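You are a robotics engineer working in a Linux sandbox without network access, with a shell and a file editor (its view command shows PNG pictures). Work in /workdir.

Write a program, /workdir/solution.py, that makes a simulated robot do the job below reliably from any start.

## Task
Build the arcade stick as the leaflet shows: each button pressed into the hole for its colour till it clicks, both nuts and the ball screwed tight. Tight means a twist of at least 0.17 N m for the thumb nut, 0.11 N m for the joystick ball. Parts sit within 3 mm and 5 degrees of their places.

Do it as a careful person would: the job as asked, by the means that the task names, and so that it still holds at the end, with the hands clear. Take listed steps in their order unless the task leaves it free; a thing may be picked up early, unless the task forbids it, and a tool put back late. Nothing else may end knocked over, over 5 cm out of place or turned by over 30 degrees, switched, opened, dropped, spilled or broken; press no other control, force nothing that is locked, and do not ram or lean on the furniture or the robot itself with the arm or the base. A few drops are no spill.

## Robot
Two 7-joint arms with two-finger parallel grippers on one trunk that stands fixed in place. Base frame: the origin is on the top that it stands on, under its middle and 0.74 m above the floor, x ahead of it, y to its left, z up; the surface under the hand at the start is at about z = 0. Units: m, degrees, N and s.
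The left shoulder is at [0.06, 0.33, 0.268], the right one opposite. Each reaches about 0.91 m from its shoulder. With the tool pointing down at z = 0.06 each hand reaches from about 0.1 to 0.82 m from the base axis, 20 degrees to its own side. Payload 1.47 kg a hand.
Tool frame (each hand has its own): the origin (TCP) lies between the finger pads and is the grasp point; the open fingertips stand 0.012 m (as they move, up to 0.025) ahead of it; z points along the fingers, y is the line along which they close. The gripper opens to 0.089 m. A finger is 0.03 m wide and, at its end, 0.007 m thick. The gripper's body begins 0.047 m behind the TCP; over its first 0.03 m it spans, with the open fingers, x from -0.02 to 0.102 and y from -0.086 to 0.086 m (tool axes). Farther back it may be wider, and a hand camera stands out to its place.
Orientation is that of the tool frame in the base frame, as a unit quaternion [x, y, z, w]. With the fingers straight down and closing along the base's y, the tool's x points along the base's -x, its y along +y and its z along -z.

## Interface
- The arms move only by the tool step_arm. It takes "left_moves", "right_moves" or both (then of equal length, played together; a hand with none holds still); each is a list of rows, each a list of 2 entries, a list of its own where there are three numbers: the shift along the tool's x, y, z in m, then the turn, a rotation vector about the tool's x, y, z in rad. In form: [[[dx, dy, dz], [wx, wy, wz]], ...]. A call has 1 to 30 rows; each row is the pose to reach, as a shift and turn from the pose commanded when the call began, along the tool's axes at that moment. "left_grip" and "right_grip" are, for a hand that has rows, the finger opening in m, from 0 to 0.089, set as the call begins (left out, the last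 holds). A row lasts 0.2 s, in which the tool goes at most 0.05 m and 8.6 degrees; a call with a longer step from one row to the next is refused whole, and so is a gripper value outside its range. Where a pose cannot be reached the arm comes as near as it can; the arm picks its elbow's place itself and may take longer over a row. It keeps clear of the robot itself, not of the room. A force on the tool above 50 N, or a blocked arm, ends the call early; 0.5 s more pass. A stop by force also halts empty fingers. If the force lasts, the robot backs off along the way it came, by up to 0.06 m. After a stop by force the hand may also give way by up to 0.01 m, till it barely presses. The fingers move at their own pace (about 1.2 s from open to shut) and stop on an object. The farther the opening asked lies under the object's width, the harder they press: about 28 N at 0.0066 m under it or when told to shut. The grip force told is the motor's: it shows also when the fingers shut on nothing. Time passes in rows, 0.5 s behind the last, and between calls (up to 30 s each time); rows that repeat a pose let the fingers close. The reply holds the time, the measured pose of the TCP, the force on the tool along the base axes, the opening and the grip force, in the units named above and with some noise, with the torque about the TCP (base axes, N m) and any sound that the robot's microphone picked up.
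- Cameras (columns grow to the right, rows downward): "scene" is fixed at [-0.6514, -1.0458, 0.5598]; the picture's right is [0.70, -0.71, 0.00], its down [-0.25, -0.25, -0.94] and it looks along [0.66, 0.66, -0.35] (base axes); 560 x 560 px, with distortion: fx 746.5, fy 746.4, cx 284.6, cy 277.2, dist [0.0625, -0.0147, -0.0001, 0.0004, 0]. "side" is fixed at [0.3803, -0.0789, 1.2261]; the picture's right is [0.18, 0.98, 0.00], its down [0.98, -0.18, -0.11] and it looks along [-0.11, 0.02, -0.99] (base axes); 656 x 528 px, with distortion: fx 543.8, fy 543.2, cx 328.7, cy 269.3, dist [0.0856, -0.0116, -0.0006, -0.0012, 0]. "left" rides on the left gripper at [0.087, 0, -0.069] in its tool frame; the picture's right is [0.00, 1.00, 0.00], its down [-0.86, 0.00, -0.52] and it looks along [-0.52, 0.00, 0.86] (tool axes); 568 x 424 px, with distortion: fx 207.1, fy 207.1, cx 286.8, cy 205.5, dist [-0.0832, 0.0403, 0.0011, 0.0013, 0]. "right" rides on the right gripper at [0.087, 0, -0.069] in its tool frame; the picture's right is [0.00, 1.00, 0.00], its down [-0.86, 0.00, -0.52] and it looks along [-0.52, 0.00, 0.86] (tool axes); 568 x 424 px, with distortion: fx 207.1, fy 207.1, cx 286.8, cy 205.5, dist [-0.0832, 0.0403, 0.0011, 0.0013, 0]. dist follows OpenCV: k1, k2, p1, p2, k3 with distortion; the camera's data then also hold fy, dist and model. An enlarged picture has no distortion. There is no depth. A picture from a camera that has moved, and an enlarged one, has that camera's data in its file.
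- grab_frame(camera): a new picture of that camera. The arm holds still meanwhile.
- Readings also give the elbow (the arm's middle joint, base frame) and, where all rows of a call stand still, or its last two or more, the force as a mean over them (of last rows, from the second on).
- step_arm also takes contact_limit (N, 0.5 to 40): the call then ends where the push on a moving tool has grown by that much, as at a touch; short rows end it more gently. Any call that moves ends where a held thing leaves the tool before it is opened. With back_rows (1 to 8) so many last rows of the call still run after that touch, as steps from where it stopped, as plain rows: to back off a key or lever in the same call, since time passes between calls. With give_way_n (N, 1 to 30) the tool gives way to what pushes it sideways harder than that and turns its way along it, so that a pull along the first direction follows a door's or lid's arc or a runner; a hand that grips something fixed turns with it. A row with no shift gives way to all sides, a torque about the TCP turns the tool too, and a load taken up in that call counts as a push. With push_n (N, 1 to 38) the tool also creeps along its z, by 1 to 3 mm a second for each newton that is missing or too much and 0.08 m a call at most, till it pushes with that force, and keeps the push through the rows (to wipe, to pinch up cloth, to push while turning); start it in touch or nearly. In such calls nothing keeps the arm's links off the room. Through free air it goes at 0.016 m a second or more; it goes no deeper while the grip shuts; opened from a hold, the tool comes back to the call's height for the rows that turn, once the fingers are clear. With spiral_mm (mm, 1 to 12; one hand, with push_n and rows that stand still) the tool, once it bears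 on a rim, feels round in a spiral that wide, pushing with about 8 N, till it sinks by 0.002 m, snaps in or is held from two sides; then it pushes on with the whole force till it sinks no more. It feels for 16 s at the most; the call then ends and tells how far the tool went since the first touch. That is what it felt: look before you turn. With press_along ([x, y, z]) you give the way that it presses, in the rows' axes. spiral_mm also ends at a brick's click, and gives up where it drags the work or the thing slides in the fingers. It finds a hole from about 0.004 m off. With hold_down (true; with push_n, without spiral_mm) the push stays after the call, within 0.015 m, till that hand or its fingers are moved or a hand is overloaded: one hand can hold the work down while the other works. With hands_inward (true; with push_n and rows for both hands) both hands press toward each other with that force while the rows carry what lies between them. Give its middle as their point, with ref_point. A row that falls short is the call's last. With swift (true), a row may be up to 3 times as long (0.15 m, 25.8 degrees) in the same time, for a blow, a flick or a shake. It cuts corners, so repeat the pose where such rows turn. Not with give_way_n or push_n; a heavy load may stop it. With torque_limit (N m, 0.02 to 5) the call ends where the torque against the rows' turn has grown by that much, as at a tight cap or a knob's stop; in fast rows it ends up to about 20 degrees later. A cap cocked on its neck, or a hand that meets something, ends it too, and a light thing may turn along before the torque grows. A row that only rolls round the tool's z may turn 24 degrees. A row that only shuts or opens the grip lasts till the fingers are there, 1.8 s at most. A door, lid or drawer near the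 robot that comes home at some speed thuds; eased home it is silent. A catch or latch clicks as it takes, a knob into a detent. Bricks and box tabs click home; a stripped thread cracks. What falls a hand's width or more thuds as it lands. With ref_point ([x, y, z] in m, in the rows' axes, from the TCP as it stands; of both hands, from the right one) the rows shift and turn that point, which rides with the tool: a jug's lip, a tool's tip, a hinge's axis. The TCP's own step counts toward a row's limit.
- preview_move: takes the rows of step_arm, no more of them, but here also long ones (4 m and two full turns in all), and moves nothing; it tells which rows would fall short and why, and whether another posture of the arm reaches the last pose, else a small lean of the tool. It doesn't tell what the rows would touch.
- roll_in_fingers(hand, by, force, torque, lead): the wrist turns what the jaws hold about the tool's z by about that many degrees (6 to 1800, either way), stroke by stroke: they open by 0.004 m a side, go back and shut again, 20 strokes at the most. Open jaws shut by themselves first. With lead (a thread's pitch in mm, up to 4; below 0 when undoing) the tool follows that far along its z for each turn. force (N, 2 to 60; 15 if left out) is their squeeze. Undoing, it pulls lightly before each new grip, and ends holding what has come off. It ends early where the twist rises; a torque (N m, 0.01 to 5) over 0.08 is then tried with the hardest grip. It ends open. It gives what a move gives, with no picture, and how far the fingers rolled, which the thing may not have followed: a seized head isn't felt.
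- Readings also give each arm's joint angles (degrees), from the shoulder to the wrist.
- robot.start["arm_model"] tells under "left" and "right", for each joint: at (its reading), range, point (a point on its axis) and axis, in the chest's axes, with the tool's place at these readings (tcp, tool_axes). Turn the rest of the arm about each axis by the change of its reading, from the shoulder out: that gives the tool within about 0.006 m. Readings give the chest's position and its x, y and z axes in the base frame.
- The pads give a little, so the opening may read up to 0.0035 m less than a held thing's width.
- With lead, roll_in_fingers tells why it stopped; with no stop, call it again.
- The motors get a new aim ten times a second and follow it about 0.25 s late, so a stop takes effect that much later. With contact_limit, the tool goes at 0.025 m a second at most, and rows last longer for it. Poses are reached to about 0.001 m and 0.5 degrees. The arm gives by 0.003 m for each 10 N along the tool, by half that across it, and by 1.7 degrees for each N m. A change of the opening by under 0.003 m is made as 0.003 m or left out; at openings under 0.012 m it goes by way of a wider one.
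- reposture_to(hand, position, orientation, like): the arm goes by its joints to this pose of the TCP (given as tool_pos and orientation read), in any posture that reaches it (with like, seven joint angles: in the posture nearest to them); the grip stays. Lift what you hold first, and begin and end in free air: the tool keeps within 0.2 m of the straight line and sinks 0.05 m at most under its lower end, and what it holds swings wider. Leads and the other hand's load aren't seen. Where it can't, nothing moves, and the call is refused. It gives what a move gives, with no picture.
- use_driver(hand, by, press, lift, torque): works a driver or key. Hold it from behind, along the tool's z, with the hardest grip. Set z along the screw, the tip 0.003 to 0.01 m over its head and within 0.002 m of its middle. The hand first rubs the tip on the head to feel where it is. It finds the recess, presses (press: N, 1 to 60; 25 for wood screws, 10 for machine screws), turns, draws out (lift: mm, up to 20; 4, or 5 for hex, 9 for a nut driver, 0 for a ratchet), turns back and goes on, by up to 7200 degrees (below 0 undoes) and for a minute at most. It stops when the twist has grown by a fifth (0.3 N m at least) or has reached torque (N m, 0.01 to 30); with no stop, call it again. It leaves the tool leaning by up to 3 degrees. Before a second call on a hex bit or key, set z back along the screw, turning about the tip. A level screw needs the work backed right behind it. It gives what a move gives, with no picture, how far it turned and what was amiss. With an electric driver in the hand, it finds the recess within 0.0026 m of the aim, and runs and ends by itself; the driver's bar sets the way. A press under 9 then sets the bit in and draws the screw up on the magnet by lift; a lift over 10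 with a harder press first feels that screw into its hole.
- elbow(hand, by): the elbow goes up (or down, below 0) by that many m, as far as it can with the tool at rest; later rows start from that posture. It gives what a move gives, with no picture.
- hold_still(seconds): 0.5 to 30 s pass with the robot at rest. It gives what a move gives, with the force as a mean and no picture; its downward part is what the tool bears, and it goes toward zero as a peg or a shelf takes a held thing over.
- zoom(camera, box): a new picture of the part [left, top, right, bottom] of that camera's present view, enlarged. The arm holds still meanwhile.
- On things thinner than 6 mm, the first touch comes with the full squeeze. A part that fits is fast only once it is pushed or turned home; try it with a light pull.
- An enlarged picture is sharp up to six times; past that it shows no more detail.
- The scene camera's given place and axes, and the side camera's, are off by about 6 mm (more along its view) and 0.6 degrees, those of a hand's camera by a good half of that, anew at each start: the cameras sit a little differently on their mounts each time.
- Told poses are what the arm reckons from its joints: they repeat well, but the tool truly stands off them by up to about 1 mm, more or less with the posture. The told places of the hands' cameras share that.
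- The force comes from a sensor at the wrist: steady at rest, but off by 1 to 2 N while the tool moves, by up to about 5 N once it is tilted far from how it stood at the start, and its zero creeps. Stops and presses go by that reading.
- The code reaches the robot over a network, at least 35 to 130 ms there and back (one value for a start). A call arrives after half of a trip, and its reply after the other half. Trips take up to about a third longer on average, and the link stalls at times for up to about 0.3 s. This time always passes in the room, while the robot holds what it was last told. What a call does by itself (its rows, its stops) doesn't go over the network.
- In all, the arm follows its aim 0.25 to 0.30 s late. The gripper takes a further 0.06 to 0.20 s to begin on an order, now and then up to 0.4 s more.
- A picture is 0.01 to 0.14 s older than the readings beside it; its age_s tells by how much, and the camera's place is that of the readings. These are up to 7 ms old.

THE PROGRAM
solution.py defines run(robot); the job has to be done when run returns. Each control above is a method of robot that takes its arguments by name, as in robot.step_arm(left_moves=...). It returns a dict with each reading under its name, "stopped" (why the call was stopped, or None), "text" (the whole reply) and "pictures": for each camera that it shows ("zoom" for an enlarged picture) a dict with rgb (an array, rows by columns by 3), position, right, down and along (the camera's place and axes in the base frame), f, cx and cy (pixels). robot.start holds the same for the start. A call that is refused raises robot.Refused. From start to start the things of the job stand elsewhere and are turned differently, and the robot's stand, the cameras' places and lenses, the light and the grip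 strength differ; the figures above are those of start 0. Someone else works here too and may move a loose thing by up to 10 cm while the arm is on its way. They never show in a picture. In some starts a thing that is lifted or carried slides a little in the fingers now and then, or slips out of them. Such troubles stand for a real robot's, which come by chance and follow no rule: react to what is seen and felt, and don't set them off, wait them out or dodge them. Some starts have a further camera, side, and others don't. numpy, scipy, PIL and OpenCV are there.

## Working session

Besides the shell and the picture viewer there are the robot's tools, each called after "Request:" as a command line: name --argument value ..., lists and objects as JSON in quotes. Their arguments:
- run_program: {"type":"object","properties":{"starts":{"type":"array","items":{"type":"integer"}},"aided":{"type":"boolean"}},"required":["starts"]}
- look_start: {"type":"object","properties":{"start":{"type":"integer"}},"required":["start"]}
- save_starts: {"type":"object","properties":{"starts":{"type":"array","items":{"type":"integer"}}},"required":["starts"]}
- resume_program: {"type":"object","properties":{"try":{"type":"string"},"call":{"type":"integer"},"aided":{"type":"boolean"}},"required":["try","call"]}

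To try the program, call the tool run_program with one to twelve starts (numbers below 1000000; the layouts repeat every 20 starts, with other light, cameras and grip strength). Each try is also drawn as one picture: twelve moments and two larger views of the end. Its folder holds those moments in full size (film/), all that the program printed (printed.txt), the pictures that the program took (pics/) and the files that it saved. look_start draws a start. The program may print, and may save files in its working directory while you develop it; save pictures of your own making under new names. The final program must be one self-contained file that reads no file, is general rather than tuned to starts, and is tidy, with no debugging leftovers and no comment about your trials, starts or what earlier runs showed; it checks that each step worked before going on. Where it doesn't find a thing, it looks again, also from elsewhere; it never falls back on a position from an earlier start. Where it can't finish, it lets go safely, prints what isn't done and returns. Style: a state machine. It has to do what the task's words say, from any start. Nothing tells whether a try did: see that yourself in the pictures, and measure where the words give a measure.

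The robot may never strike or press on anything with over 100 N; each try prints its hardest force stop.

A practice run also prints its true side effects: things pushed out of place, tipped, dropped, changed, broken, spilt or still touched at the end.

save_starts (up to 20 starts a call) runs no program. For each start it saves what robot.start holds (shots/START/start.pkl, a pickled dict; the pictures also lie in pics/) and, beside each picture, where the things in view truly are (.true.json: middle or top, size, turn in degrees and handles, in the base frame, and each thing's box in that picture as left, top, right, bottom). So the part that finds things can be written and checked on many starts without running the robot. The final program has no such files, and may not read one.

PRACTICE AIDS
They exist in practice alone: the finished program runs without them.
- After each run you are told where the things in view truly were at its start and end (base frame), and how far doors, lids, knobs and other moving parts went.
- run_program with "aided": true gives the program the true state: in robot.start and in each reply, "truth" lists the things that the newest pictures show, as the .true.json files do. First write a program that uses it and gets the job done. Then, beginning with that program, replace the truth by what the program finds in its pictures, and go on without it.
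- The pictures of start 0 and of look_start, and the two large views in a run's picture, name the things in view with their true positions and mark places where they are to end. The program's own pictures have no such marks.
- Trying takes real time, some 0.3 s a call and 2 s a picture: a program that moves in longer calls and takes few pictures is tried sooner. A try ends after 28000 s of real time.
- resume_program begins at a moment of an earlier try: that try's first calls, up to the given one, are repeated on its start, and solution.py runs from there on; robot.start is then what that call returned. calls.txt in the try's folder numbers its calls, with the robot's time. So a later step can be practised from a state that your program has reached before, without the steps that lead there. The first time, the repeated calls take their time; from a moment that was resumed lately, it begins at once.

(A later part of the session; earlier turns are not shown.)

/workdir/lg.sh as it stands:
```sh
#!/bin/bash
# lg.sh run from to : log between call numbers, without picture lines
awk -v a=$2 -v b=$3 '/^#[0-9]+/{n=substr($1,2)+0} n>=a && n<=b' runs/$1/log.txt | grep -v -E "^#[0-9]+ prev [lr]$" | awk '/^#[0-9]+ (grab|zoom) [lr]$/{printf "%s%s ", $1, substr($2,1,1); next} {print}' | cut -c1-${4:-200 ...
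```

```bash
cd /workdir && ./lg.sh 043_start91 413 520 200 | grep -v "fit measure_grip"; grep -n "== APPROACH\|TROUBLE\|== COME" runs/043_start91/log.txt | cut -c1-200
```

```text
#414 693s step r grip=0.0445 p 208.0,-544.0,200.3 q -54,-42,-2,157,-1,65,1 F 1,-0,1 w 44.4/0 
#415 698s repo r  p 207.7,-544.3,200.5 q 24,-26,-61,133,154,-63,-67 F 1,-1,1 w 44.4/0 
#417 700s step r  p 190.3,-519.6,123.5 q 23,-24,-64,146,151,-49,-64 F 1,-1,1 w 44.4/0 
== LOCATE after #417 
#418g #419z >>  add white button [  71.3 -486.2   -1. ] yaw 0.0 tilt 0.0
#420z #421z >>  fit locate thumb nut [ 191.9 -518.4   -1.2] yaw 45.0 tilt 0.0 moved [ 1.7 -0.3 -0.5] sup 0.98 n 65
#422 710s step r lim=8 p 191.6,-518.4,67.7 q 40,-16,-85,149,152,-36,-66 F 1,-1,1 w 44.4/0 
#423z >>  fit locate thumb nut [ 191.5 -518.8    0.1] yaw 45.0 tilt 0.0 moved [-0.6 -0.1  1.3] sup 1.00 n 132
== PICK after #423 
#424 712s step r lim=6 p 191.5,-518.9,33.8 q 59,-18,-102,150,144,-31,-58 F 1,-1,0 w 44.4/0 
#425 714s step r grip=0.0 p 191.4,-519.0,33.8 q 59,-18,-102,150,144,-31,-58 F 1,-1,1 w 24.0/28 
#426 715s step r lim=12 p 191.9,-519.1,40.9 q 56,-17,-99,150,146,-32,-59 F 1,-1,0 w 24.0/28 
== CARRY after #427 
#429 720s step r  p 262.2,-384.2,81.3 q 76,-36,-71,156,133,-48,-92 F 0,-0,0 w 24.0/28 
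#430 723s step r  p 187.4,-321.2,100.6 q 85,-55,-49,171,136,-61,-118 F 1,-1,0 w 24.0/27 
== ALIGN after #430 
#431 724s step r  p 187.4,-321.2,100.6 q 85,-55,-49,171,136,-61,-118 F 1,-1,0 w 24.0/28 
>>  fit measure_case panel [ 246.5 -200.7   50.1] yaw -89.2 tilt 0.0 moved [ 0.6 -2.4  0.1] sup 0.90 n 254
#434 726s step r  p 187.6,-322.4,97.9 q 84,-55,-49,171,135,-61,-119 F 1,-1,0 w 24.0/28 
== INSERT after #434 
#435 727s step r lim=5 p 187.3,-322.4,89.7 q 85,-54,-51,172,134,-59,-118 F 1,-1,1 w 23.1/28 right hand out of reach, approached as far as the arm can: row 1 (row 1: the arm would meet the robot's body
== THREAD after #435 foot [ 0.1 -0.1  5.4]
#436 prev r right hand would fall short: row 10, 11, 12, 13, 14, 15, 16, 17, 18, 19, 20, 21 (row 10: the arm would meet the robot's body; short by 0.0 m and 6.0 degrees; no clear posture reaches the l
#437 729s step r push_n=4 p 187.1,-322.9,89.5 q 67,-39,-41,169,146,-48,-74 F -1,4,3 w 23.1/28 
#438 730s step r  p 187.1,-322.9,89.5 q 67,-39,-41,169,146,-48,-74 F 0,4,0 w 23.1/28 
#439 731s step r lim=4 p 186.9,-323.4,89.5 q 67,-39,-41,169,146,-48,-74 F 1,-3,0 w 23.1/28 stopped in row 2 (right hand): TOUCH
#440 732s step r lim=4 p 186.6,-323.3,89.4 q 67,-39,-41,170,146,-48,-74 F 0,-1,-1 w 23.1/28 stopped in row 2 (right hand): TOUCH
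== TIGHTEN after #440 foot [ 0.7 -1.1  5.1]
#441 733s step r grip=0.034 p 186.6,-323.3,89.4 q 67,-39,-41,170,146,-48,-74 F 1,-1,0 w 34.3/0 
#443 735s step r  p 186.5,-323.7,89.7 q 84,-54,-50,172,134,-59,-119 F 1,-1,0 w 34.3/0 
#444z >>  fit centre_on thumb nut [ 185.6 -323.8   56.1] yaw -164.2 tilt 0.0 moved [-0.4 -0.7  0.6] sup 0.92 n 61
#445 736s step r lim=6 p 185.9,-324.1,89.7 q 83,-54,-50,173,134,-59,-119 F 1,-1,0 w 34.3/0 
#446 prev r right hand would fall short: row 10, 11, 12, 13, 14, 15, 16, 17, 18, 19, 20, 21 (row 10: the arm would meet the robot's body; short by 0.0 m and 11.0 degrees; no clear posture reaches the 
#447 750s roll r by=64 torque=0.25 lead=1 p 186.2,-322.8,90.0 q 82,-51,-49,172,135,-57,-118 F 1,-1,1 w 37.2/0 fingers rolled: 64.0 strokes: 2
#449 752s step r  p 186.1,-322.8,89.9 q 83,-52,-49,172,135,-57,-120 F 1,-1,1 w 37.2/0 
#450 prev r right hand would fall short: row 9, 10, 11, 12, 13, 14, 15, 16, 17, 18, 19, 20, 21 (row 9: the arm would meet the robot's body; short by 0.0 m and 3.0 degrees; no clear posture reaches the
#451 766s roll r by=56 torque=0.25 lead=1 p 186.4,-322.7,89.8 q 83,-52,-49,172,135,-57,-125 F 1,-1,1 w 36.1/0 fingers rolled: 56.0 strokes: 2
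#453 767s step r  p 186.3,-322.6,89.6 q 81,-51,-48,172,136,-56,-121 F 1,-1,1 w 36.1/0 
#454 prev r right hand would fall short: row 9, 10, 11, 12, 13, 14, 15, 16, 17, 18, 19, 20, 21 (row 9: the arm would meet the robot's body; short by 0.0 m and 3.0 degrees; no clear posture reaches the
#455 781s roll r by=56 torque=0.25 lead=1 p 186.7,-322.7,89.5 q 83,-52,-50,172,135,-57,-126 F 1,-1,0 w 35.6/0 fingers rolled: 56.0 strokes: 2
#457 782s step r  p 186.5,-322.7,89.5 q 81,-50,-49,172,136,-56,-122 F 1,-1,1 w 35.6/0 
#458z >>  fit centre_on thumb nut [ 185.9 -324.    55.7] yaw -164.2 tilt 0.0 moved [ 0.8  1.1 -0.4] sup 0.92 n 61
#459 783s step r lim=6 p 185.5,-323.8,89.3 q 81,-51,-49,172,136,-56,-122 F 1,-1,0 w 35.6/0 
#460 prev r right hand would fall short: row 9, 10, 11, 12, 13, 14, 15, 16, 17, 18, 19, 20, 21 (row 9: the arm would meet the robot's body; short by 0.0 m and 3.0 degrees; no clear posture reaches the
#461 797s roll r by=56 torque=0.25 lead=1 p 186.4,-322.9,89.3 q 83,-51,-49,172,135,-57,-126 F 1,-1,0 w 36.7/0 fingers rolled: 56.0 strokes: 2
#463 799s step r  p 186.0,-323.1,89.1 q 81,-50,-48,172,136,-56,-122 F 0,-1,1 w 36.7/0 
#464 prev r right hand would fall short: row 9, 10, 11, 12, 13, 14, 15, 16, 17, 18, 19, 20, 21 (row 9: the arm would meet the robot's body; short by 0.0 m and 3.0 degrees; no clear posture reaches the
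#465 813s roll r by=56 torque=0.25 lead=1 p 186.2,-323.1,89.0 q 82,-51,-49,172,135,-57,-126 F 1,-1,0 w 38.1/0 fingers rolled: 56.0 strokes: 2
#467 814s step r  p 186.7,-322.4,88.8 q 81,-50,-49,172,136,-56,-122 F 1,-1,1 w 38.1/0 
#468 prev r right hand would fall short: row 9, 10, 11, 12, 13, 14, 15, 16, 17, 18, 19, 20, 21 (row 9: the arm would meet the robot's body; short by 0.0 m and 3.0 degrees; no clear posture reaches the
#469 828s roll r by=56 torque=0.25 lead=1 p 186.2,-322.8,88.9 q 82,-51,-49,172,135,-56,-126 F 1,-1,1 w 37.2/0 fingers rolled: 56.0 strokes: 2
#471 829s step r  p 186.0,-322.6,88.8 q 81,-50,-49,172,136,-55,-123 F 1,-1,1 w 37.2/0 
#472z >>  fit centre_on thumb nut [ 186.  -323.8   55.2] yaw -164.2 tilt 0.0 moved [ 0.3  1.3 -0.2] sup 0.97 n 64
#473 831s step r lim=6 p 186.2,-323.9,88.8 q 80,-50,-49,172,136,-56,-123 F 1,-1,1 w 37.2/0 
#474 prev r right hand would fall short: row 9, 10, 11, 12, 13, 14, 15, 16, 17, 18, 19, 20, 21 (row 9: the arm would meet the robot's body; short by 0.0 m and 3.0 degrees; no clear posture reaches the
#475 845s roll r by=56 torque=0.25 lead=1 p 186.2,-322.9,88.5 q 82,-51,-50,172,135,-56,-126 F 0,-1,1 w 35.6/0 fingers rolled: 56.0 strokes: 2
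#477 846s step r  p 186.0,-323.0,88.4 q 80,-50,-49,172,136,-55,-123 F 1,-1,0 w 35.6/0 
#478 prev r right hand would fall short: row 10, 11, 12, 13, 14, 15, 16, 17, 18, 19, 20, 21 (row 10: the arm would meet the robot's body; short by 0.0 m and 11.0 degrees; no clear posture reaches the 
#479 860s roll r by=64 torque=0.25 lead=1 p 186.2,-323.0,88.4 q 80,-49,-49,171,137,-55,-121 F 1,-1,1 w 36.7/0 fingers rolled: 64.0 strokes: 2
#481 861s step r  p 186.4,-322.9,88.4 q 80,-50,-49,171,136,-55,-123 F 1,-1,0 w 36.7/0 
#482 prev r right hand would fall short: row 10, 11, 12, 13, 14, 15, 16, 17, 18, 19, 20, 21 (row 10: the arm would meet the robot's body; short by 0.0 m and 11.0 degrees; no clear posture reaches the 
#483 876s roll r by=64 torque=0.25 lead=1 p 186.1,-323.0,88.2 q 79,-49,-49,171,137,-55,-121 F 1,-1,1 w 37.2/0 fingers rolled: 64.0 strokes: 2
#485 877s step r  p 186.2,-322.9,88.2 q 80,-50,-49,172,136,-55,-124 F 1,-2,1 w 37.2/0 
#486z >>  fit centre_on thumb nut [ 185.7 -324.    54.4] yaw -164.2 tilt 0.0 moved [ 0.7  1.2 -0.4] sup 0.94 n 62
#487 878s step r lim=6 p 185.9,-324.3,88.2 q 80,-50,-49,172,136,-55,-123 F 1,-1,1 w 37.2/0 
#488 prev r right hand would fall short: row 10, 11, 12, 13, 14, 15, 16, 17, 18, 19, 20, 21 (row 10: the arm would meet the robot's body; short by 0.0 m and 11.0 degrees; no clear posture reaches the 
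#489 892s roll r by=64 torque=0.25 lead=1 p 186.3,-323.0,88.0 q 79,-49,-48,172,137,-54,-121 F 1,-1,0 w 35.6/0 fingers rolled: 64.0 strokes: 2
#491 893s step r  p 186.4,-323.0,88.0 q 80,-50,-48,172,136,-55,-123 F 1,-1,1 w 35.6/0 
#492 prev r right hand would fall short: row 10, 11, 12, 13, 14, 15, 16, 17, 18, 19, 20, 21 (row 10: the arm would meet the robot's body; short by 0.0 m and 11.0 degrees; no clear posture reaches the 
#493 908s roll r by=64 torque=0.25 lead=1 p 186.0,-323.1,87.9 q 79,-49,-48,172,137,-54,-121 F 1,-1,0 w 37.2/0 fingers rolled: 64.0 strokes: 2
#495 909s step r  p 186.1,-323.1,87.9 q 80,-49,-48,172,136,-55,-123 F 1,-1,0 w 37.2/0 
#496 prev r right hand would fall short: row 9, 10, 11, 12, 13, 14, 15, 16, 17, 18, 19, 20, 21 (row 9: the arm would meet the robot's body; short by 0.0 m and 4.0 degrees; no clear posture reaches the
#497 923s roll r by=56 torque=0.25 lead=1 p 186.1,-323.1,87.8 q 81,-51,-49,172,135,-56,-127 F 1,-2,0 w 36.3/0 fingers rolled: 56.0 strokes: 2
#499 924s step r  p 185.9,-323.1,87.6 q 80,-50,-48,172,136,-55,-123 F 1,-2,0 w 36.3/0 
#500z >>  fit centre_on thumb nut [ 185.8 -324.    53.9] yaw -164.2 tilt 0.0 moved [ 0.5  1.  -0.3] sup 0.92 n 61
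#501 925s step r lim=6 p 186.2,-323.3,87.5 q 80,-49,-48,172,136,-55,-123 F 1,-2,0 w 36.3/0 
#502 prev r right hand would fall short: row 9, 10, 11, 12, 13, 14, 15, 16, 17, 18, 19, 20, 21 (row 9: the arm would meet the robot's body; short by 0.0 m and 3.0 degrees; no clear posture reaches the
#503 939s roll r by=56 torque=0.25 lead=1 p 186.5,-322.8,87.3 q 81,-50,-49,172,135,-56,-126 F 1,-2,0 w 35.6/0 fingers rolled: 56.0 strokes: 2
#505 940s step r  p 186.7,-323.3,87.2 q 80,-49,-48,172,136,-55,-123 F 1,-1,0 w 35.6/0 
#506 prev r right hand would fall short: row 10, 11, 12, 13, 14, 15, 16, 17, 18, 19, 20, 21 (row 10: the arm would meet the robot's body; short by 0.0 m and 10.0 degrees; no clear posture reaches the 
#507 954s roll r by=64 torque=0.25 lead=1 p 186.7,-323.0,87.3 q 79,-48,-48,172,137,-54,-122 F 1,-2,0 w 36.7/0 fingers rolled: 64.0 strokes: 2
#509 956s step r  p 186.7,-323.0,87.3 q 80,-49,-49,172,136,-55,-123 F 1,-2,0 w 36.7/0 
#510 prev r right hand would fall short: row 10, 11, 12, 13, 14, 15, 16, 17, 18, 19, 20, 21 (row 10: the arm would meet the robot's body; short by 0.0 m and 11.0 degrees; no clear posture reaches the 
#511 970s roll r by=64 torque=0.25 lead=1 p 186.6,-323.0,87.1 q 79,-48,-48,172,137,-54,-121 F 1,-2,1 w 37.2/0 fingers rolled: 64.0 strokes: 2
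#513 971s step r  p 186.7,-323.0,87.1 q 80,-49,-49,172,136,-55,-124 F 1,-2,0 w 37.2/0 
#514z >>  fit centre_on thumb nut [ 185.7 -324.1   53.4] yaw -164.2 tilt 0.0 moved [ 1.2  1.  -0.3] sup 0.97 n 64
#515 972s step r lim=6 p 185.7,-323.9,87.4 q 80,-49,-48,172,136,-55,-123 F 1,-2,1 w 37.2/0 
#516 prev r right hand would fall short: row 9, 10, 11, 12, 13, 14, 15, 16, 17, 18, 19, 20, 21 (row 9: the arm would meet the robot's body; short by 0.0 m and 3.0 degrees; no clear posture reaches the
#517 986s roll r by=56 torque=0.25 lead=1 p 186.7,-322.9,87.3 q 81,-50,-49,172,135,-56,-127 F 1,-2,0 w 35.6/0 fingers rolled: 56.0 strokes: 2
#519 988s step r  p 186.5,-322.9,87.1 q 80,-49,-49,172,136,-55,-124 F 1,-2,1 w 35.6/0 
#520 prev r right hand would fall short: row 10, 11, 12, 13, 14, 15, 16, 17, 18, 19, 20, 21 (row 10: the arm would meet the robot's body; short by 0.0 m and 10.0 degrees; no clear posture reaches the 
2:== APPROACH after #413 thumb nut right cost 8.2 seats True stance 0/155 from [ 190.5 -519.3   -0.8] yaw 45.0 tilt 0.0 to [ 187.  -322.1   50.8] yaw -164.9 tilt 0.0
189:!! TROUBLE tighten the hand has no room to turn the thumb nut
191:== COME_BACK after #574 
226:!! TROUBLE tighten the hand has no room to turn the thumb nut
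228:== COME_BACK after #604 
1217:!! TROUBLE tighten the thumb nut does not get tight
1219:== COME_BACK after #1535 
1254:!! TROUBLE tighten the hand has no room to turn the thumb nut
1256:== COME_BACK after #1565 
1283:!! TROUBLE tighten the hand has no room to turn the thumb nut
1285:== COME_BACK after #1588 
1316:!! TROUBLE tighten the thumb nut is not on its thread
1328:== APPROACH after #1621 thumb nut right cost 13.2 seats False stance 0/0 from [  57.3 -629.5   12.1] yaw -2.2 tilt 49.3 to [  70. -760.    0.] yaw 90.8 tilt 0.0
1342:!! TROUBLE locate the thumb nut is not where it was
1400:== APPROACH after #1684 thumb nut right cost 11.8 seats False stance 0/0 from [ 126.1 -131.    11. ] yaw -165.0 tilt 0.0 to [ 410. -180.    0.] yaw -104.2 tilt 0.0
1412:!! TROUBLE locate the thumb nut is not where it was
1431:== APPROACH after #1707 thumb nut right cost 12.4 seats True stance 0/155 from [ 187.5 -323.7   49.7] yaw 165.0 tilt 0.0 to [ 186.2 -323.5   50.1] yaw -179.2 tilt 0.0
1441:!! TROUBLE approach the right arm finds no way to its place
1445:== APPROACH after #1717 thumb nut right cost 13.1 seats True stance 0/155 from [ 187.5 -323.7   49.7] yaw -165.0 tilt 0.0 to [ 186.2 -323.5   50.1] yaw -164.2 tilt 0.0
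1457:!! TROUBLE approach the right arm finds no way to its place
1461:== APPROACH after #1729 thumb nut right cost 25.3 seats False stance 0/0 from [ 187.5 -323.7   49.7] yaw 180.0 tilt 0.0 to [ 410. -180.    0.] yaw -89.2 tilt 0.0
1488:!! TROUBLE carry the right hand was stopped short: stopped in row 16 (right hand): the force on the tool passed its limit at 61 N (the readings are from after the stop); the commanded pose is now
1494:!! TROUBLE carry the right hand was stopped short: stopped in row 3 (right hand): the force on the tool passed its limit at 60 N (the readings are from after the stop); the commanded pose is now 
1500:!! TROUBLE carry the right hand was stopped short: stopped in row 3 (right hand): the force on the tool passed its limit at 77 N (the readings are from after the stop); the commanded pose is now 
1549:== APPROACH after #1795 thumb nut right cost 28.9 seats False stance 0/0 from [ 536.5 -263.8    6.1] yaw 179.5 tilt 62.1 to [ 430. -180.    0.] yaw -164.2 tilt 0.0
1561:!! TROUBLE locate the thumb nut is not where it was
```

```bash
cd /workdir && sed -n '165,260p' runs/043_start91/log.txt | grep -v -E "^#[0-9]+ (grab|zoom) [lr]$|prev r$" | cut -c1-190; echo ...; sed -n '1205,1218p;1461,1503p' runs/043_start91/log.txt | grep -v -E "^#[0-9]+ (grab|zoom) [lr]$|prev r$" | cut -c1-210
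```

```text
#553 1078s step r  p 185.7,-323.0,86.7 q 80,-49,-48,172,136,-54,-123 F 1,-1,1 w 37.2/0 
#554 prev r right hand would fall short: row 9, 10, 11, 12, 13, 14, 15, 16, 17, 18, 19, 20, 21 (row 9: the arm would meet the robot's body; short by 0.0 m and 4.0 degrees; no clear posture r
#555 1092s roll r by=56 torque=0.25 lead=1 p 185.9,-323.1,86.7 q 81,-50,-48,172,135,-55,-126 F 1,-1,1 w 35.6/0 fingers rolled: 56.0 strokes: 2
#557 1093s step r  p 186.3,-322.4,86.4 q 80,-49,-48,172,136,-54,-123 F 1,-1,1 w 35.6/0 
>>  fit centre_on thumb nut [ 185.9 -324.    52.7] yaw -164.2 tilt 0.0 moved [ 1.1  1.5 -0.3] sup 0.97 n 64
#559 1094s step r lim=6 p 186.3,-323.7,86.5 q 80,-48,-49,172,136,-54,-123 F 1,-2,0 w 35.6/0 
#560 prev r right hand would fall short: row 9, 10, 11, 12, 13, 14, 15, 16, 17, 18, 19, 20, 21 (row 9: the arm would meet the robot's body; short by 0.0 m and 3.0 degrees; no clear posture r
#561 1109s roll r by=56 torque=0.25 lead=1 p 185.8,-323.1,86.3 q 81,-50,-49,172,135,-55,-127 F 1,-1,1 w 36.7/0 fingers rolled: 56.0 strokes: 2
#563 1110s step r  p 185.7,-323.1,86.1 q 80,-49,-48,172,136,-54,-123 F 1,-1,0 w 36.7/0 
#564 prev r right hand would fall short: row 9, 10, 11, 12, 13, 14, 15, 16, 17, 18, 19, 20, 21 (row 9: the arm would meet the robot's body; short by 0.0 m and 3.0 degrees; no clear posture r
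#565 1124s roll r by=56 torque=0.25 lead=1 p 186.2,-323.1,86.1 q 81,-50,-50,172,135,-55,-127 F 1,-1,0 w 38.1/0 fingers rolled: 56.0 strokes: 2
#567 1125s step r  p 186.2,-323.1,86.2 q 80,-48,-49,172,136,-54,-124 F 1,-1,1 w 38.1/0 
#568 prev r right hand would fall short: row 10, 11, 12, 13, 14, 15, 16, 17, 18, 19, 20, 21 (row 10: the arm would meet the robot's body; short by 0.0 m and 11.0 degrees; no clear posture re
#569 1139s roll r by=64 torque=0.25 lead=1 p 186.2,-323.0,86.1 q 80,-48,-49,171,137,-54,-122 F 1,-1,0 w 37.2/0 fingers rolled: 64.0 strokes: 2
#571 1141s step r  p 186.3,-323.0,86.2 q 80,-48,-49,172,136,-54,-124 F 1,-1,0 w 37.2/0 
>>  fit centre_on thumb nut [ 185.8 -323.9   52.1] yaw -164.2 tilt 0.0 moved [ 0.4  0.8 -0.7] sup 0.91 n 60
#573 1142s step r lim=6 p 186.4,-323.0,86.2 q 80,-48,-49,172,136,-54,-124 F 1,-1,0 w 37.2/0 
#574 prev r right hand would fall short: row 3, 4, 5, 6, 7, 8, 9, 10, 11, 12, 13, 14, 15, 16, 17, 18, 19, 20, 21 (row 3: the arm would meet the robot's body; short by 0.0 m and 3.0 degrees; 
!! TROUBLE tighten the hand has no room to turn the thumb nut
== RECOVER after #574 foot [-0.2 -0.6  2.7]
== COME_BACK after #574 
#575 1143s step r grip=0.034 p 186.4,-323.0,86.2 q 80,-48,-49,172,136,-54,-124 F 1,-2,0 w 34.3/0 
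#577 1146s step r  p 320.7,-317.1,200.0 q 97,-44,-64,136,139,-73,-140 F 1,-1,0 w 34.3/0 
#578 1147s step r grip=0.0445 p 320.6,-317.1,199.9 q 97,-44,-64,136,139,-72,-140 F 1,-1,0 w 44.4/0 
#579 1148s repo r  p 320.1,-316.5,200.7 q 82,-27,-61,134,154,-63,-159 F 1,-1,1 w 44.4/0 
#581 1150s step r  p 186.0,-323.9,121.6 q 68,-46,-38,167,148,-57,-137 F 1,-1,0 w 44.4/0 
>>  fit centre_on thumb nut [ 185.6 -323.5   51.9] yaw -164.2 tilt 0.0 moved [ 0.5 -0.1 -0.9] sup 0.98 n 65
#583 1153s step r lim=6 p 185.4,-323.8,85.5 q 70,-40,-43,170,144,-48,-135 F 1,-1,1 w 44.4/0 
== TIGHTEN after #583 foot [0.9 0.1 2. ]
#585 1154s step r  p 185.6,-323.7,85.7 q 70,-40,-43,170,144,-48,-135 F 1,-1,1 w 44.4/0 
>>  fit centre_on thumb nut [ 185.6 -323.8   51.9] yaw -164.2 tilt 0.0 moved [ 0.1  0.1 -0.4] sup 0.95 n 63
#587 1155s step r lim=6 p 185.6,-323.7,85.7 q 70,-40,-43,170,144,-48,-135 F 1,-1,1 w 44.4/0 
#588 prev r right hand would fall short: row 9, 10, 11, 12, 13, 14, 15, 16, 17, 18, 19, 20, 21 (row 9: the arm would meet the robot's body; short by 0.0 m and 4.0 degrees; no clear posture r
#589 1169s roll r by=56 torque=0.25 lead=1 p 186.3,-322.9,85.7 q 73,-42,-45,171,142,-49,-137 F 1,-1,0 w 35.6/0 fingers rolled: 56.0 strokes: 2
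#591 1170s step r  p 186.1,-323.0,85.5 q 71,-42,-44,170,142,-49,-134 F 1,-1,1 w 35.6/0 
#592 prev r right hand would fall short: row 10, 11, 12, 13, 14, 15, 16, 17, 18, 19, 20, 21 (row 10: the arm would meet the robot's body; short by 0.0 m and 10.0 degrees; no clear posture re
#593 1173s roll r by=64 torque=0.25 lead=1 p 186.1,-322.9,85.6 q 71,-42,-44,170,142,-49,-134 F 1,-1,1 w 24.4/28 fingers rolled: 0.0 strokes: 0 stopped: the wrist has no room to roll
#594 1175s step r grip=0.034 p 186.1,-322.9,85.5 q 71,-42,-44,170,142,-49,-134 F 0,-1,1 w 33.7/0 
#596 1176s step r  p 186.1,-323.0,85.5 q 71,-41,-44,170,142,-48,-133 F 1,-1,1 w 33.7/0 
#597 prev r right hand would fall short: row 10, 11, 12, 13, 14, 15, 16, 17, 18, 19, 20, 21 (row 10: the arm would meet the robot's body; short by 0.0 m and 10.0 degrees; no clear posture re
#598 1178s roll r by=64 torque=0.25 lead=1 p 186.1,-322.9,85.5 q 71,-41,-44,170,142,-48,-133 F 1,-1,1 w 24.4/28 fingers rolled: 0.0 strokes: 0 stopped: the wrist has no room to roll
#599 1180s step r grip=0.034 p 186.1,-323.0,85.4 q 71,-41,-44,170,142,-48,-133 F 1,-1,0 w 33.7/0 
#601 1181s step r  p 186.0,-323.0,85.4 q 71,-41,-44,170,142,-48,-133 F 1,-1,0 w 33.7/0 
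>>  fit centre_on thumb nut [ 185.5 -323.9   51.8] yaw -164.2 tilt 0.0 moved [ 0.7  0.9 -0.2] sup 0.97 n 64
#603 1182s step r lim=6 p 186.0,-323.0,85.4 q 71,-41,-44,170,142,-48,-133 F 1,-1,1 w 33.7/0 
#604 prev r right hand would fall short: row 3, 4, 5, 6, 7, 8, 9, 10, 11, 12, 13, 14, 15, 16, 17, 18, 19, 20, 21 (row 3: the arm would meet the robot's body; short by 0.0 m and 3.0 degrees; 
!! TROUBLE tighten the hand has no room to turn the thumb nut
== RECOVER after #604 foot [ 0.  -0.7  1.9]
== COME_BACK after #604 
#605 1184s step r grip=0.034 p 186.0,-323.0,85.4 q 71,-41,-44,170,142,-48,-133 F 1,-1,1 w 33.7/0 
#607 1186s step r  p 320.5,-317.2,199.9 q 90,-35,-63,135,146,-67,-149 F 1,-1,0 w 33.7/0 
#608 1188s step r grip=0.0445 p 320.4,-317.2,199.9 q 90,-35,-63,135,146,-67,-149 F 0,-1,1 w 44.4/0 
#609 1189s repo r  p 320.2,-317.1,200.4 q 82,-27,-61,134,154,-63,-159 F 1,-2,1 w 44.4/0 
#611 1191s step r  p 186.2,-324.0,121.1 q 68,-47,-39,167,147,-57,-137 F 1,-1,0 w 44.4/0 
>>  fit centre_on thumb nut [ 185.4 -324.1   51.5] yaw -164.2 tilt 0.0 moved [ 1.   0.3 -0.5] sup 0.98 n 65
#613 1193s step r lim=6 p 184.9,-324.5,85.9 q 70,-41,-43,170,143,-48,-135 F 1,-1,1 w 44.4/0 
== TIGHTEN after #613 foot [1.5 0.6 2.4]
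#615 1195s step r  p 185.0,-324.4,86.0 q 70,-41,-43,170,143,-48,-135 F 1,-1,1 w 44.4/0 
>>  fit centre_on thumb nut [ 185.5 -323.8   51.7] yaw -164.2 tilt 0.0 moved [-0.6 -0.4 -0.9] sup 0.95 n 63
#617 1196s step r lim=6 p 185.8,-323.9,85.9 q 70,-40,-43,170,143,-48,-135 F 1,-1,0 w 44.4/0 
#618 prev r right hand would fall short: row 9, 10, 11, 12, 13, 14, 15, 16, 17, 18, 19, 20, 21 (row 9: the arm would meet the robot's body; short by 0.0 m and 5.0 degrees; no clear posture r
#619 1210s roll r by=56 torque=0.25 lead=1 p 186.5,-322.7,85.8 q 73,-42,-45,170,141,-49,-137 F 1,-1,0 w 36.7/0 fingers rolled: 56.0 strokes: 2
#621 1211s step r  p 186.3,-322.8,85.7 q 72,-41,-44,170,142,-49,-134 F 1,-1,1 w 36.7/0 
#622 prev r right hand would fall short: row 9, 10, 11, 12, 13, 14, 15, 16, 17, 18, 19, 20, 21 (row 9: the arm would meet the robot's body; short by 0.0 m and 3.0 degrees; no clear posture r
#623 1227s roll r by=56 torque=0.25 lead=1 p 186.1,-322.7,85.7 q 95,-68,-57,175,125,-71,-83 F 1,-1,1 w 38.1/0 fingers rolled: 56.0 strokes: 2
#625 1229s step r  p 186.2,-322.7,85.6 q 97,-70,-58,176,124,-73,-103 F 1,-2,0 w 38.1/0 
#626 prev r right hand would fall short: row 10, 11, 12, 13, 14, 15, 16, 17, 18, 19, 20, 21 (row 10: the arm would meet the robot's body; short by 0.0 m and 11.0 degrees; no clear posture re
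#627 1242s roll r by=64 torque=0.25 lead=1 p 186.3,-322.5,85.4 q 83,-51,-50,172,134,-56,-62 F 1,-1,1 w 24.9/28 fingers rolled: 51.0 strokes: 2 stopped: the arm has no room for the strokes
#628 1243s step r grip=0.034 p 186.2,-322.7,85.4 q 81,-50,-49,172,135,-55,-63 F 1,-1,1 w 34.1/0 
#629 prev r right hand would fall short: row 9, 10, 11, 12, 13, 14, 15, 16, 17, 18, 19, 20, 21 (row 9: the arm would meet the robot's body; short by 0.0 m and 3.0 degrees; no clear posture r
#630 1245s step r  p 186.0,-322.2,85.6 q 85,-54,-52,173,132,-59,-78 F 1,-1,1 w 34.1/0 
>>  fit centre_on thumb nut [ 184.9 -323.5   51.4] yaw 157.8 tilt 0.0 moved [ 0.5  1.7 -0.8] sup 1.00 n 66
#632 1246s step r lim=6 p 186.0,-322.3,85.6 q 85,-54,-52,173,132,-59,-78 F 1,-1,1 w 34.1/0 
...
#1525 prev r right hand would fall short: row 2, 3, 4, 5, 6, 7, 8, 9, 10, 11, 12, 13, 14, 15, 16, 17, 18, 19, 20, 21 (row 2: the arm would meet the robot's body; short by 0.0 m and 3.0 degrees; no clear posture
#1526 2171s step r  p 185.6,-322.4,85.3 q 85,-54,-52,173,132,-59,-79 F 2,-2,1 w 34.3/0 
#1527 prev r right hand would fall short: row 5, 6, 7, 8, 9, 10, 11, 12, 13, 14, 15, 16, 17, 18, 19, 20, 21 (row 5: the arm would meet the robot's body; short by 0.0 m and 9.0 degrees; no clear posture reaches 
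#1528 2174s roll r by=24 torque=0.25 lead=1 p 185.6,-322.4,85.3 q 85,-54,-52,173,132,-59,-79 F 2,-2,1 w 23.1/29 fingers rolled: 0.0 strokes: 0 stopped: the wrist has no room to roll
#1529 2176s step r grip=0.034 p 186.0,-322.7,85.3 q 85,-54,-52,173,132,-59,-79 F 1,-2,1 w 34.3/0 
#1530 prev r right hand would fall short: row 2, 3, 4, 5, 6, 7, 8, 9, 10, 11, 12, 13, 14, 15, 16, 17, 18, 19, 20, 21 (row 2: the arm would meet the robot's body; short by 0.0 m and 3.0 degrees; no clear posture
#1531 2177s step r  p 186.0,-322.7,85.3 q 85,-54,-52,173,132,-59,-79 F 1,-2,1 w 34.3/0 
>>  fit centre_on thumb nut [ 185.1 -323.3   51.3] yaw 157.2 tilt 0.0 moved [ 0.4  1.  -0.6] sup 0.98 n 65
#1533 2178s step r lim=6 p 186.0,-322.7,85.3 q 85,-54,-52,173,132,-59,-79 F 1,-2,1 w 34.3/0 
#1534 prev r right hand would fall short: row 5, 6, 7, 8, 9, 10, 11, 12, 13, 14, 15, 16, 17, 18, 19, 20, 21 (row 5: the arm would meet the robot's body; short by 0.0 m and 9.0 degrees; no clear posture reaches 
#1535 2181s roll r by=24 torque=0.25 lead=1 p 186.1,-322.6,85.3 q 85,-54,-52,173,132,-59,-79 F 2,-1,1 w 23.1/28 fingers rolled: 0.0 strokes: 0 stopped: the wrist has no room to roll
!! TROUBLE tighten the thumb nut does not get tight
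== RECOVER after #1535 foot [-0.  -1.1  1.8]
== APPROACH after #1729 thumb nut right cost 25.3 seats False stance 0/0 from [ 187.5 -323.7   49.7] yaw 180.0 tilt 0.0 to [ 410. -180.    0.] yaw -89.2 tilt 0.0
#1731 2544s step r  p 319.9,-317.4,204.8 q 89,-34,-62,134,147,-67,-150 F 2,-2,0 w 44.0/0 
#1732 2550s repo r  p 319.4,-317.9,200.0 q 3,-13,-1,135,1,88,2 F 2,-2,0 w 44.0/0 
#1734 2552s step r  p 191.7,-323.3,170.1 q 3,-39,-1,160,0,90,2 F 2,-2,0 w 44.0/0 
== LOCATE after #1734 
>>  fit locate thumb nut [ 185.4 -323.6   50.4] yaw 180.0 tilt 0.0 moved [ 2.1 -0.1  0.7] sup 0.97 n 64
#1741 2571s step r lim=8 p 189.4,-323.2,115.8 q 3,-34,-1,166,0,78,2 F 2,-2,-0 w 44.0/0 
>>  fit locate thumb nut [ 185.7 -323.6   50.8] yaw 180.0 tilt 0.0 moved [-0.3 -0.   0.3] sup 0.89 n 125
== PICK after #1742 
#1743 2574s step r lim=6 p 189.7,-323.3,81.3 q 3,-27,-1,169,0,68,2 F 2,-2,0 w 44.0/0 
#1744 2576s step r grip=0.0 p 189.7,-322.8,81.3 q 3,-27,-1,169,0,68,2 F 2,1,0 w 24.0/28 
#1745 2577s step r lim=12 p 189.6,-323.0,84.9 q 3,-28,-1,168,0,70,2 F 4,2,-10 w 24.0/28 
>>  fit measure_grip thumb nut [ 182.3 -323.4   53.6] yaw -179.9 tilt 0.3 moved [ 2.8  0.3 -0.7] sup 0.74 n 51
>>  fit measure_grip thumb nut [ 180.8 -323.3   53.1] yaw -179.9 tilt 1.1 moved [ 4.3  0.2 -1.2] sup 0.78 n 54
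== CARRY after #1746 
#1748 2581s step r  p 378.8,-264.8,80.7 q 14,7,9,136,-21,66,-21 F -1,-2,5 w 23.1/28 stopped in row 16 (right hand): the force on the tool passed its limit at 61 N (the readings are from after the stop)
!! TROUBLE carry the right hand was stopped short: stopped in row 16 (right hand): the force on the tool passed its limit at 61 N (the readings are from after the stop); the commanded pose is now the measured o
== RECOVER after #1748 foot [ 91.9 -36.2  49.7]
#1749 2582s step r lim=8 p 379.0,-263.1,84.5 q 14,7,9,135,-21,66,-22 F 3,2,-3 w 23.1/28 
== CARRY after #1749 
#1751 2583s step r  p 378.5,-265.2,80.5 q 14,8,9,135,-22,66,-21 F -1,-2,5 w 23.1/28 stopped in row 3 (right hand): the force on the tool passed its limit at 60 N (the readings are from after the stop)
!! TROUBLE carry the right hand was stopped short: stopped in row 3 (right hand): the force on the tool passed its limit at 60 N (the readings are from after the stop); the commanded pose is now the measured on
== RECOVER after #1751 foot [-92.5  36.7  49.6]
#1752 2584s step r lim=8 p 378.7,-263.9,84.4 q 14,7,9,135,-21,67,-21 F 2,3,-4 w 23.1/27 
== CARRY after #1752 
#1754 2586s step r  p 378.4,-264.7,81.4 q 15,8,9,135,-22,67,-21 F 0,-3,7 w 23.1/28 stopped in row 3 (right hand): the force on the tool passed its limit at 77 N (the readings are from after the stop)
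!! TROUBLE carry the right hand was stopped short: stopped in row 3 (right hand): the force on the tool passed its limit at 77 N (the readings are from after the stop); the commanded pose is now the measured on
== RECOVER after #1754 foot [98.6 14.2 50.6]
#1755 2587s step r lim=8 p 378.4,-263.9,84.1 q 15,8,10,135,-22,67,-21 F 3,3,-3 w 23.1/28 
== SET_DOWN after #1755 
```

```bash
cd /workdir; grep -n "^CASE" src/s2_models.py | cut -c1-250; cat src/s5_scene.py; python3 - <<'E'
import cv2
im=cv2.imread('shots/11/pics/000_side.png'); cv2.imwrite('my/a.png',cv2.resize(im[60:420,20:420],None,fx=2.2,fy=2.2,interpolation=cv2.INTER_CUBIC))
E
```

```text
70:CASE = box(0, 0, 280, 160, 0, RIM_Z, (30, 16))
71:CASE_INSIDE = box(0, 0, 268, 148, FLOOR_Z, RIM_Z, (30, 16))


# ---------------------------------------------------------------- what stands where

LEVELS = np.array([0, 10, 20, 30, 40, 50, 65, 80, 100, 125, 150, 200]) * MM
STAND_Z = 30 * MM  # the wooden stands of the parts are lower than this
ARM_BASE = [cylinder(0, 0, 130, 0, 15), cylinder(0, 0, 100, 0, 350), box(-75, 0, 70, 70, 0, 70)]
POLE = [cylinder(0, 0, 110, 0, 15), box(-30, 0, 130, 60, 0, 70), cylinder(0, 0, 40, 0, 900)]
CASE_HULL = ([box(0, 0, 280, 160, 0, FLOOR_Z)] + POSTS + [cylinder(*at, 6, RIM_Z, STUD_Z) for at in STUDS_AT]
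             + [box(137 * side, 0, 6, 160, 0, RIM_Z) for side in (1, -1)]
             + [box(0, 77 * side, 280, 6, 0, RIM_Z) for side in (1, -1)]
             + [POCKET] + [cylinder(x, 28, 5, FLOOR_Z, 20.5) for x in (-22, 102)])


class Scene:
    """The case, the loose and the seated parts, and bounds on the height of everything else."""

    def __init__(self, bases):
        self.grid = Grid((-0.25, -1.1), (0.95, 1.1), 4 * MM)
        self.heights = np.full(self.grid.xy.shape[:2], LEVELS[-1])  # of what isn't wood
        self.votes = np.zeros(self.heights.shape)  # above 0 where the wood is the table's, not a stand's
        self.room = None
        self.robot = [(Pose(base), ARM_BASE) for base in bases] + [(Pose(), POLE)]
        for body in self.robot:
            self.erase(*body)
        self.case = None
        self.loose = []
        self.seated = []

    @property
    def covered(self):
        return any(part.kind is PANEL for part in self.seated)

    def lacks(self, kind):
        return sum(part.kind is kind for part in self.loose + self.seated) < KIT[kind]

    def over_case(self, point):
        return CASE.covers(self.case.inverse()(point))

    def is_seated(self, part):
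        """Whether what was taken for that part is a button or a nut in its seat."""
        middle = self.case.inverse()(part.pose(part.kind.middle))
        return any(gap(other.pose.p, middle) < 10 * MM for other in self.seated if other.kind not in LAID_IN)

    def carve(self, view):
        """Nothing is higher than a ray that reaches the wood. The stands' wood is redder than the table's."""
        pixels = np.stack(np.meshgrid(*(np.arange(0, size, 4) + 1.5 for size in view.size)), axis=-1)
        clear = cv2.resize(np.uint8(view.sees(view.on_plane(pixels, 0))), view.size, interpolation=cv2.INTER_NEAREST)
        wood = cv2.erode(np.uint8(wood_mask(view.rgb)) & cv2.erode(clear, disc(4)), disc(1))
        vote = wood * np.clip((chroma(cv2.GaussianBlur(view.rgb, (0, 0), 1.5))[..., 1] - 0.007) / 0.005, -1, 1)
        for z in LEVELS[::-1]:
            pixels = np.float32(view.project(self.grid.points(z)))
            free = cv2.remap(wood, pixels, None, cv2.INTER_NEAREST) > 0
            self.heights[free] = np.minimum(self.heights[free], z)
        self.votes += cv2.remap(vote, pixels, None, cv2.INTER_NEAREST)
        self.room = None

    def erase(self, pose, solids):
        """A known body takes the place of the heights round it."""
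        points = pose(np.concatenate([solid.skin() for solid in solids]))
        self.grid.paint(self.heights, points, 0, 20 * MM)
        if points[:, 2].min() < 4 * MM and solids is not BOARD.hull:
            self.grid.paint(self.votes, points, 10, 14 * MM)
        self.room = None

    def add(self, part):
        middle = part.pose(part.kind.middle)
        self.loose = [other for other in self.loose if other.kind.radius > 2 * part.kind.radius
                      or gap(other.pose(other.kind.middle), middle) > 15 * MM] + [part]
        self.erase(*part.body)

    def assembly(self):
        """The bodies of the case and of the parts in their seats."""
        if self.case is None:
            return []
        return [(self.case, CASE_HULL)] + [(self.case @ part.pose, part.kind.hull) for part in self.seated]

    def bodies(self, but=None):
        closed = [(self.case, [CASE])] if self.covered else []
        return self.robot + self.assembly() + closed + [part.body for part in self.loose if part is not but]

    def clearance(self, points, bodies):
        """How far each set of points, along the last but one axis, is from the bodies and from unknown things."""
        if self.room is None:
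            self.room = np.dstack([cv2.distanceTransform(np.uint8(self.heights < z), cv2.DIST_L2, 3)
                                   for z in LEVELS[1:]]) * self.grid.step
        unknown = np.maximum(self.grid.read(self.room, points), points[..., 2:] - LEVELS[1:]).min(axis=-1)
        known = np.full(unknown.shape, 0.1)
        for pose, solids in bodies:
            near = gap(points, pose.p) < 0.22
            local = pose.inverse()(points[near])
            for solid in solids:
                known[near] = np.minimum(known[near], solid.distance(local))
        return known.min(axis=-1), unknown.min(axis=-1)

    def tops(self, but=None):
        """The height of what stands on each cell; an empty hole in the panel counts as a deep pit."""
        tops = np.zeros(self.heights.shape)
        skins = [pose(solid.skin()) for pose, solids in self.bodies(but) for solid in solids]
        for points in sorted(skins, key=lambda points: points[:, 2].max()):
            self.grid.paint(tops, points, points[:, 2].max())
        unknown = np.maximum(self.heights, STAND_Z * (self.votes <= 0))
        tops = np.maximum(tops, cv2.morphologyEx(unknown, cv2.MORPH_OPEN, np.ones((3, 3))))
        for at in [START_AT] + BUTTONS_AT if self.covered else []:
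            if self.grid.read(tops, self.case(np.array([*at, 0]) * MM)) < (PANEL_Z + 4) * MM:
                self.grid.paint(tops, self.case(HOLES[at].skin()), -0.05)
        return tops

    def free_places(self, radius, but):
        """Places on the bare table with that much room round them, and how much more they have."""
        room = cv2.distanceTransform(np.uint8(self.tops(but) == 0), cv2.DIST_L2, 3)[::5, ::5] * self.grid.step - radius
        return self.grid.points()[::5, ::5][room > 0], room[room > 0]
```

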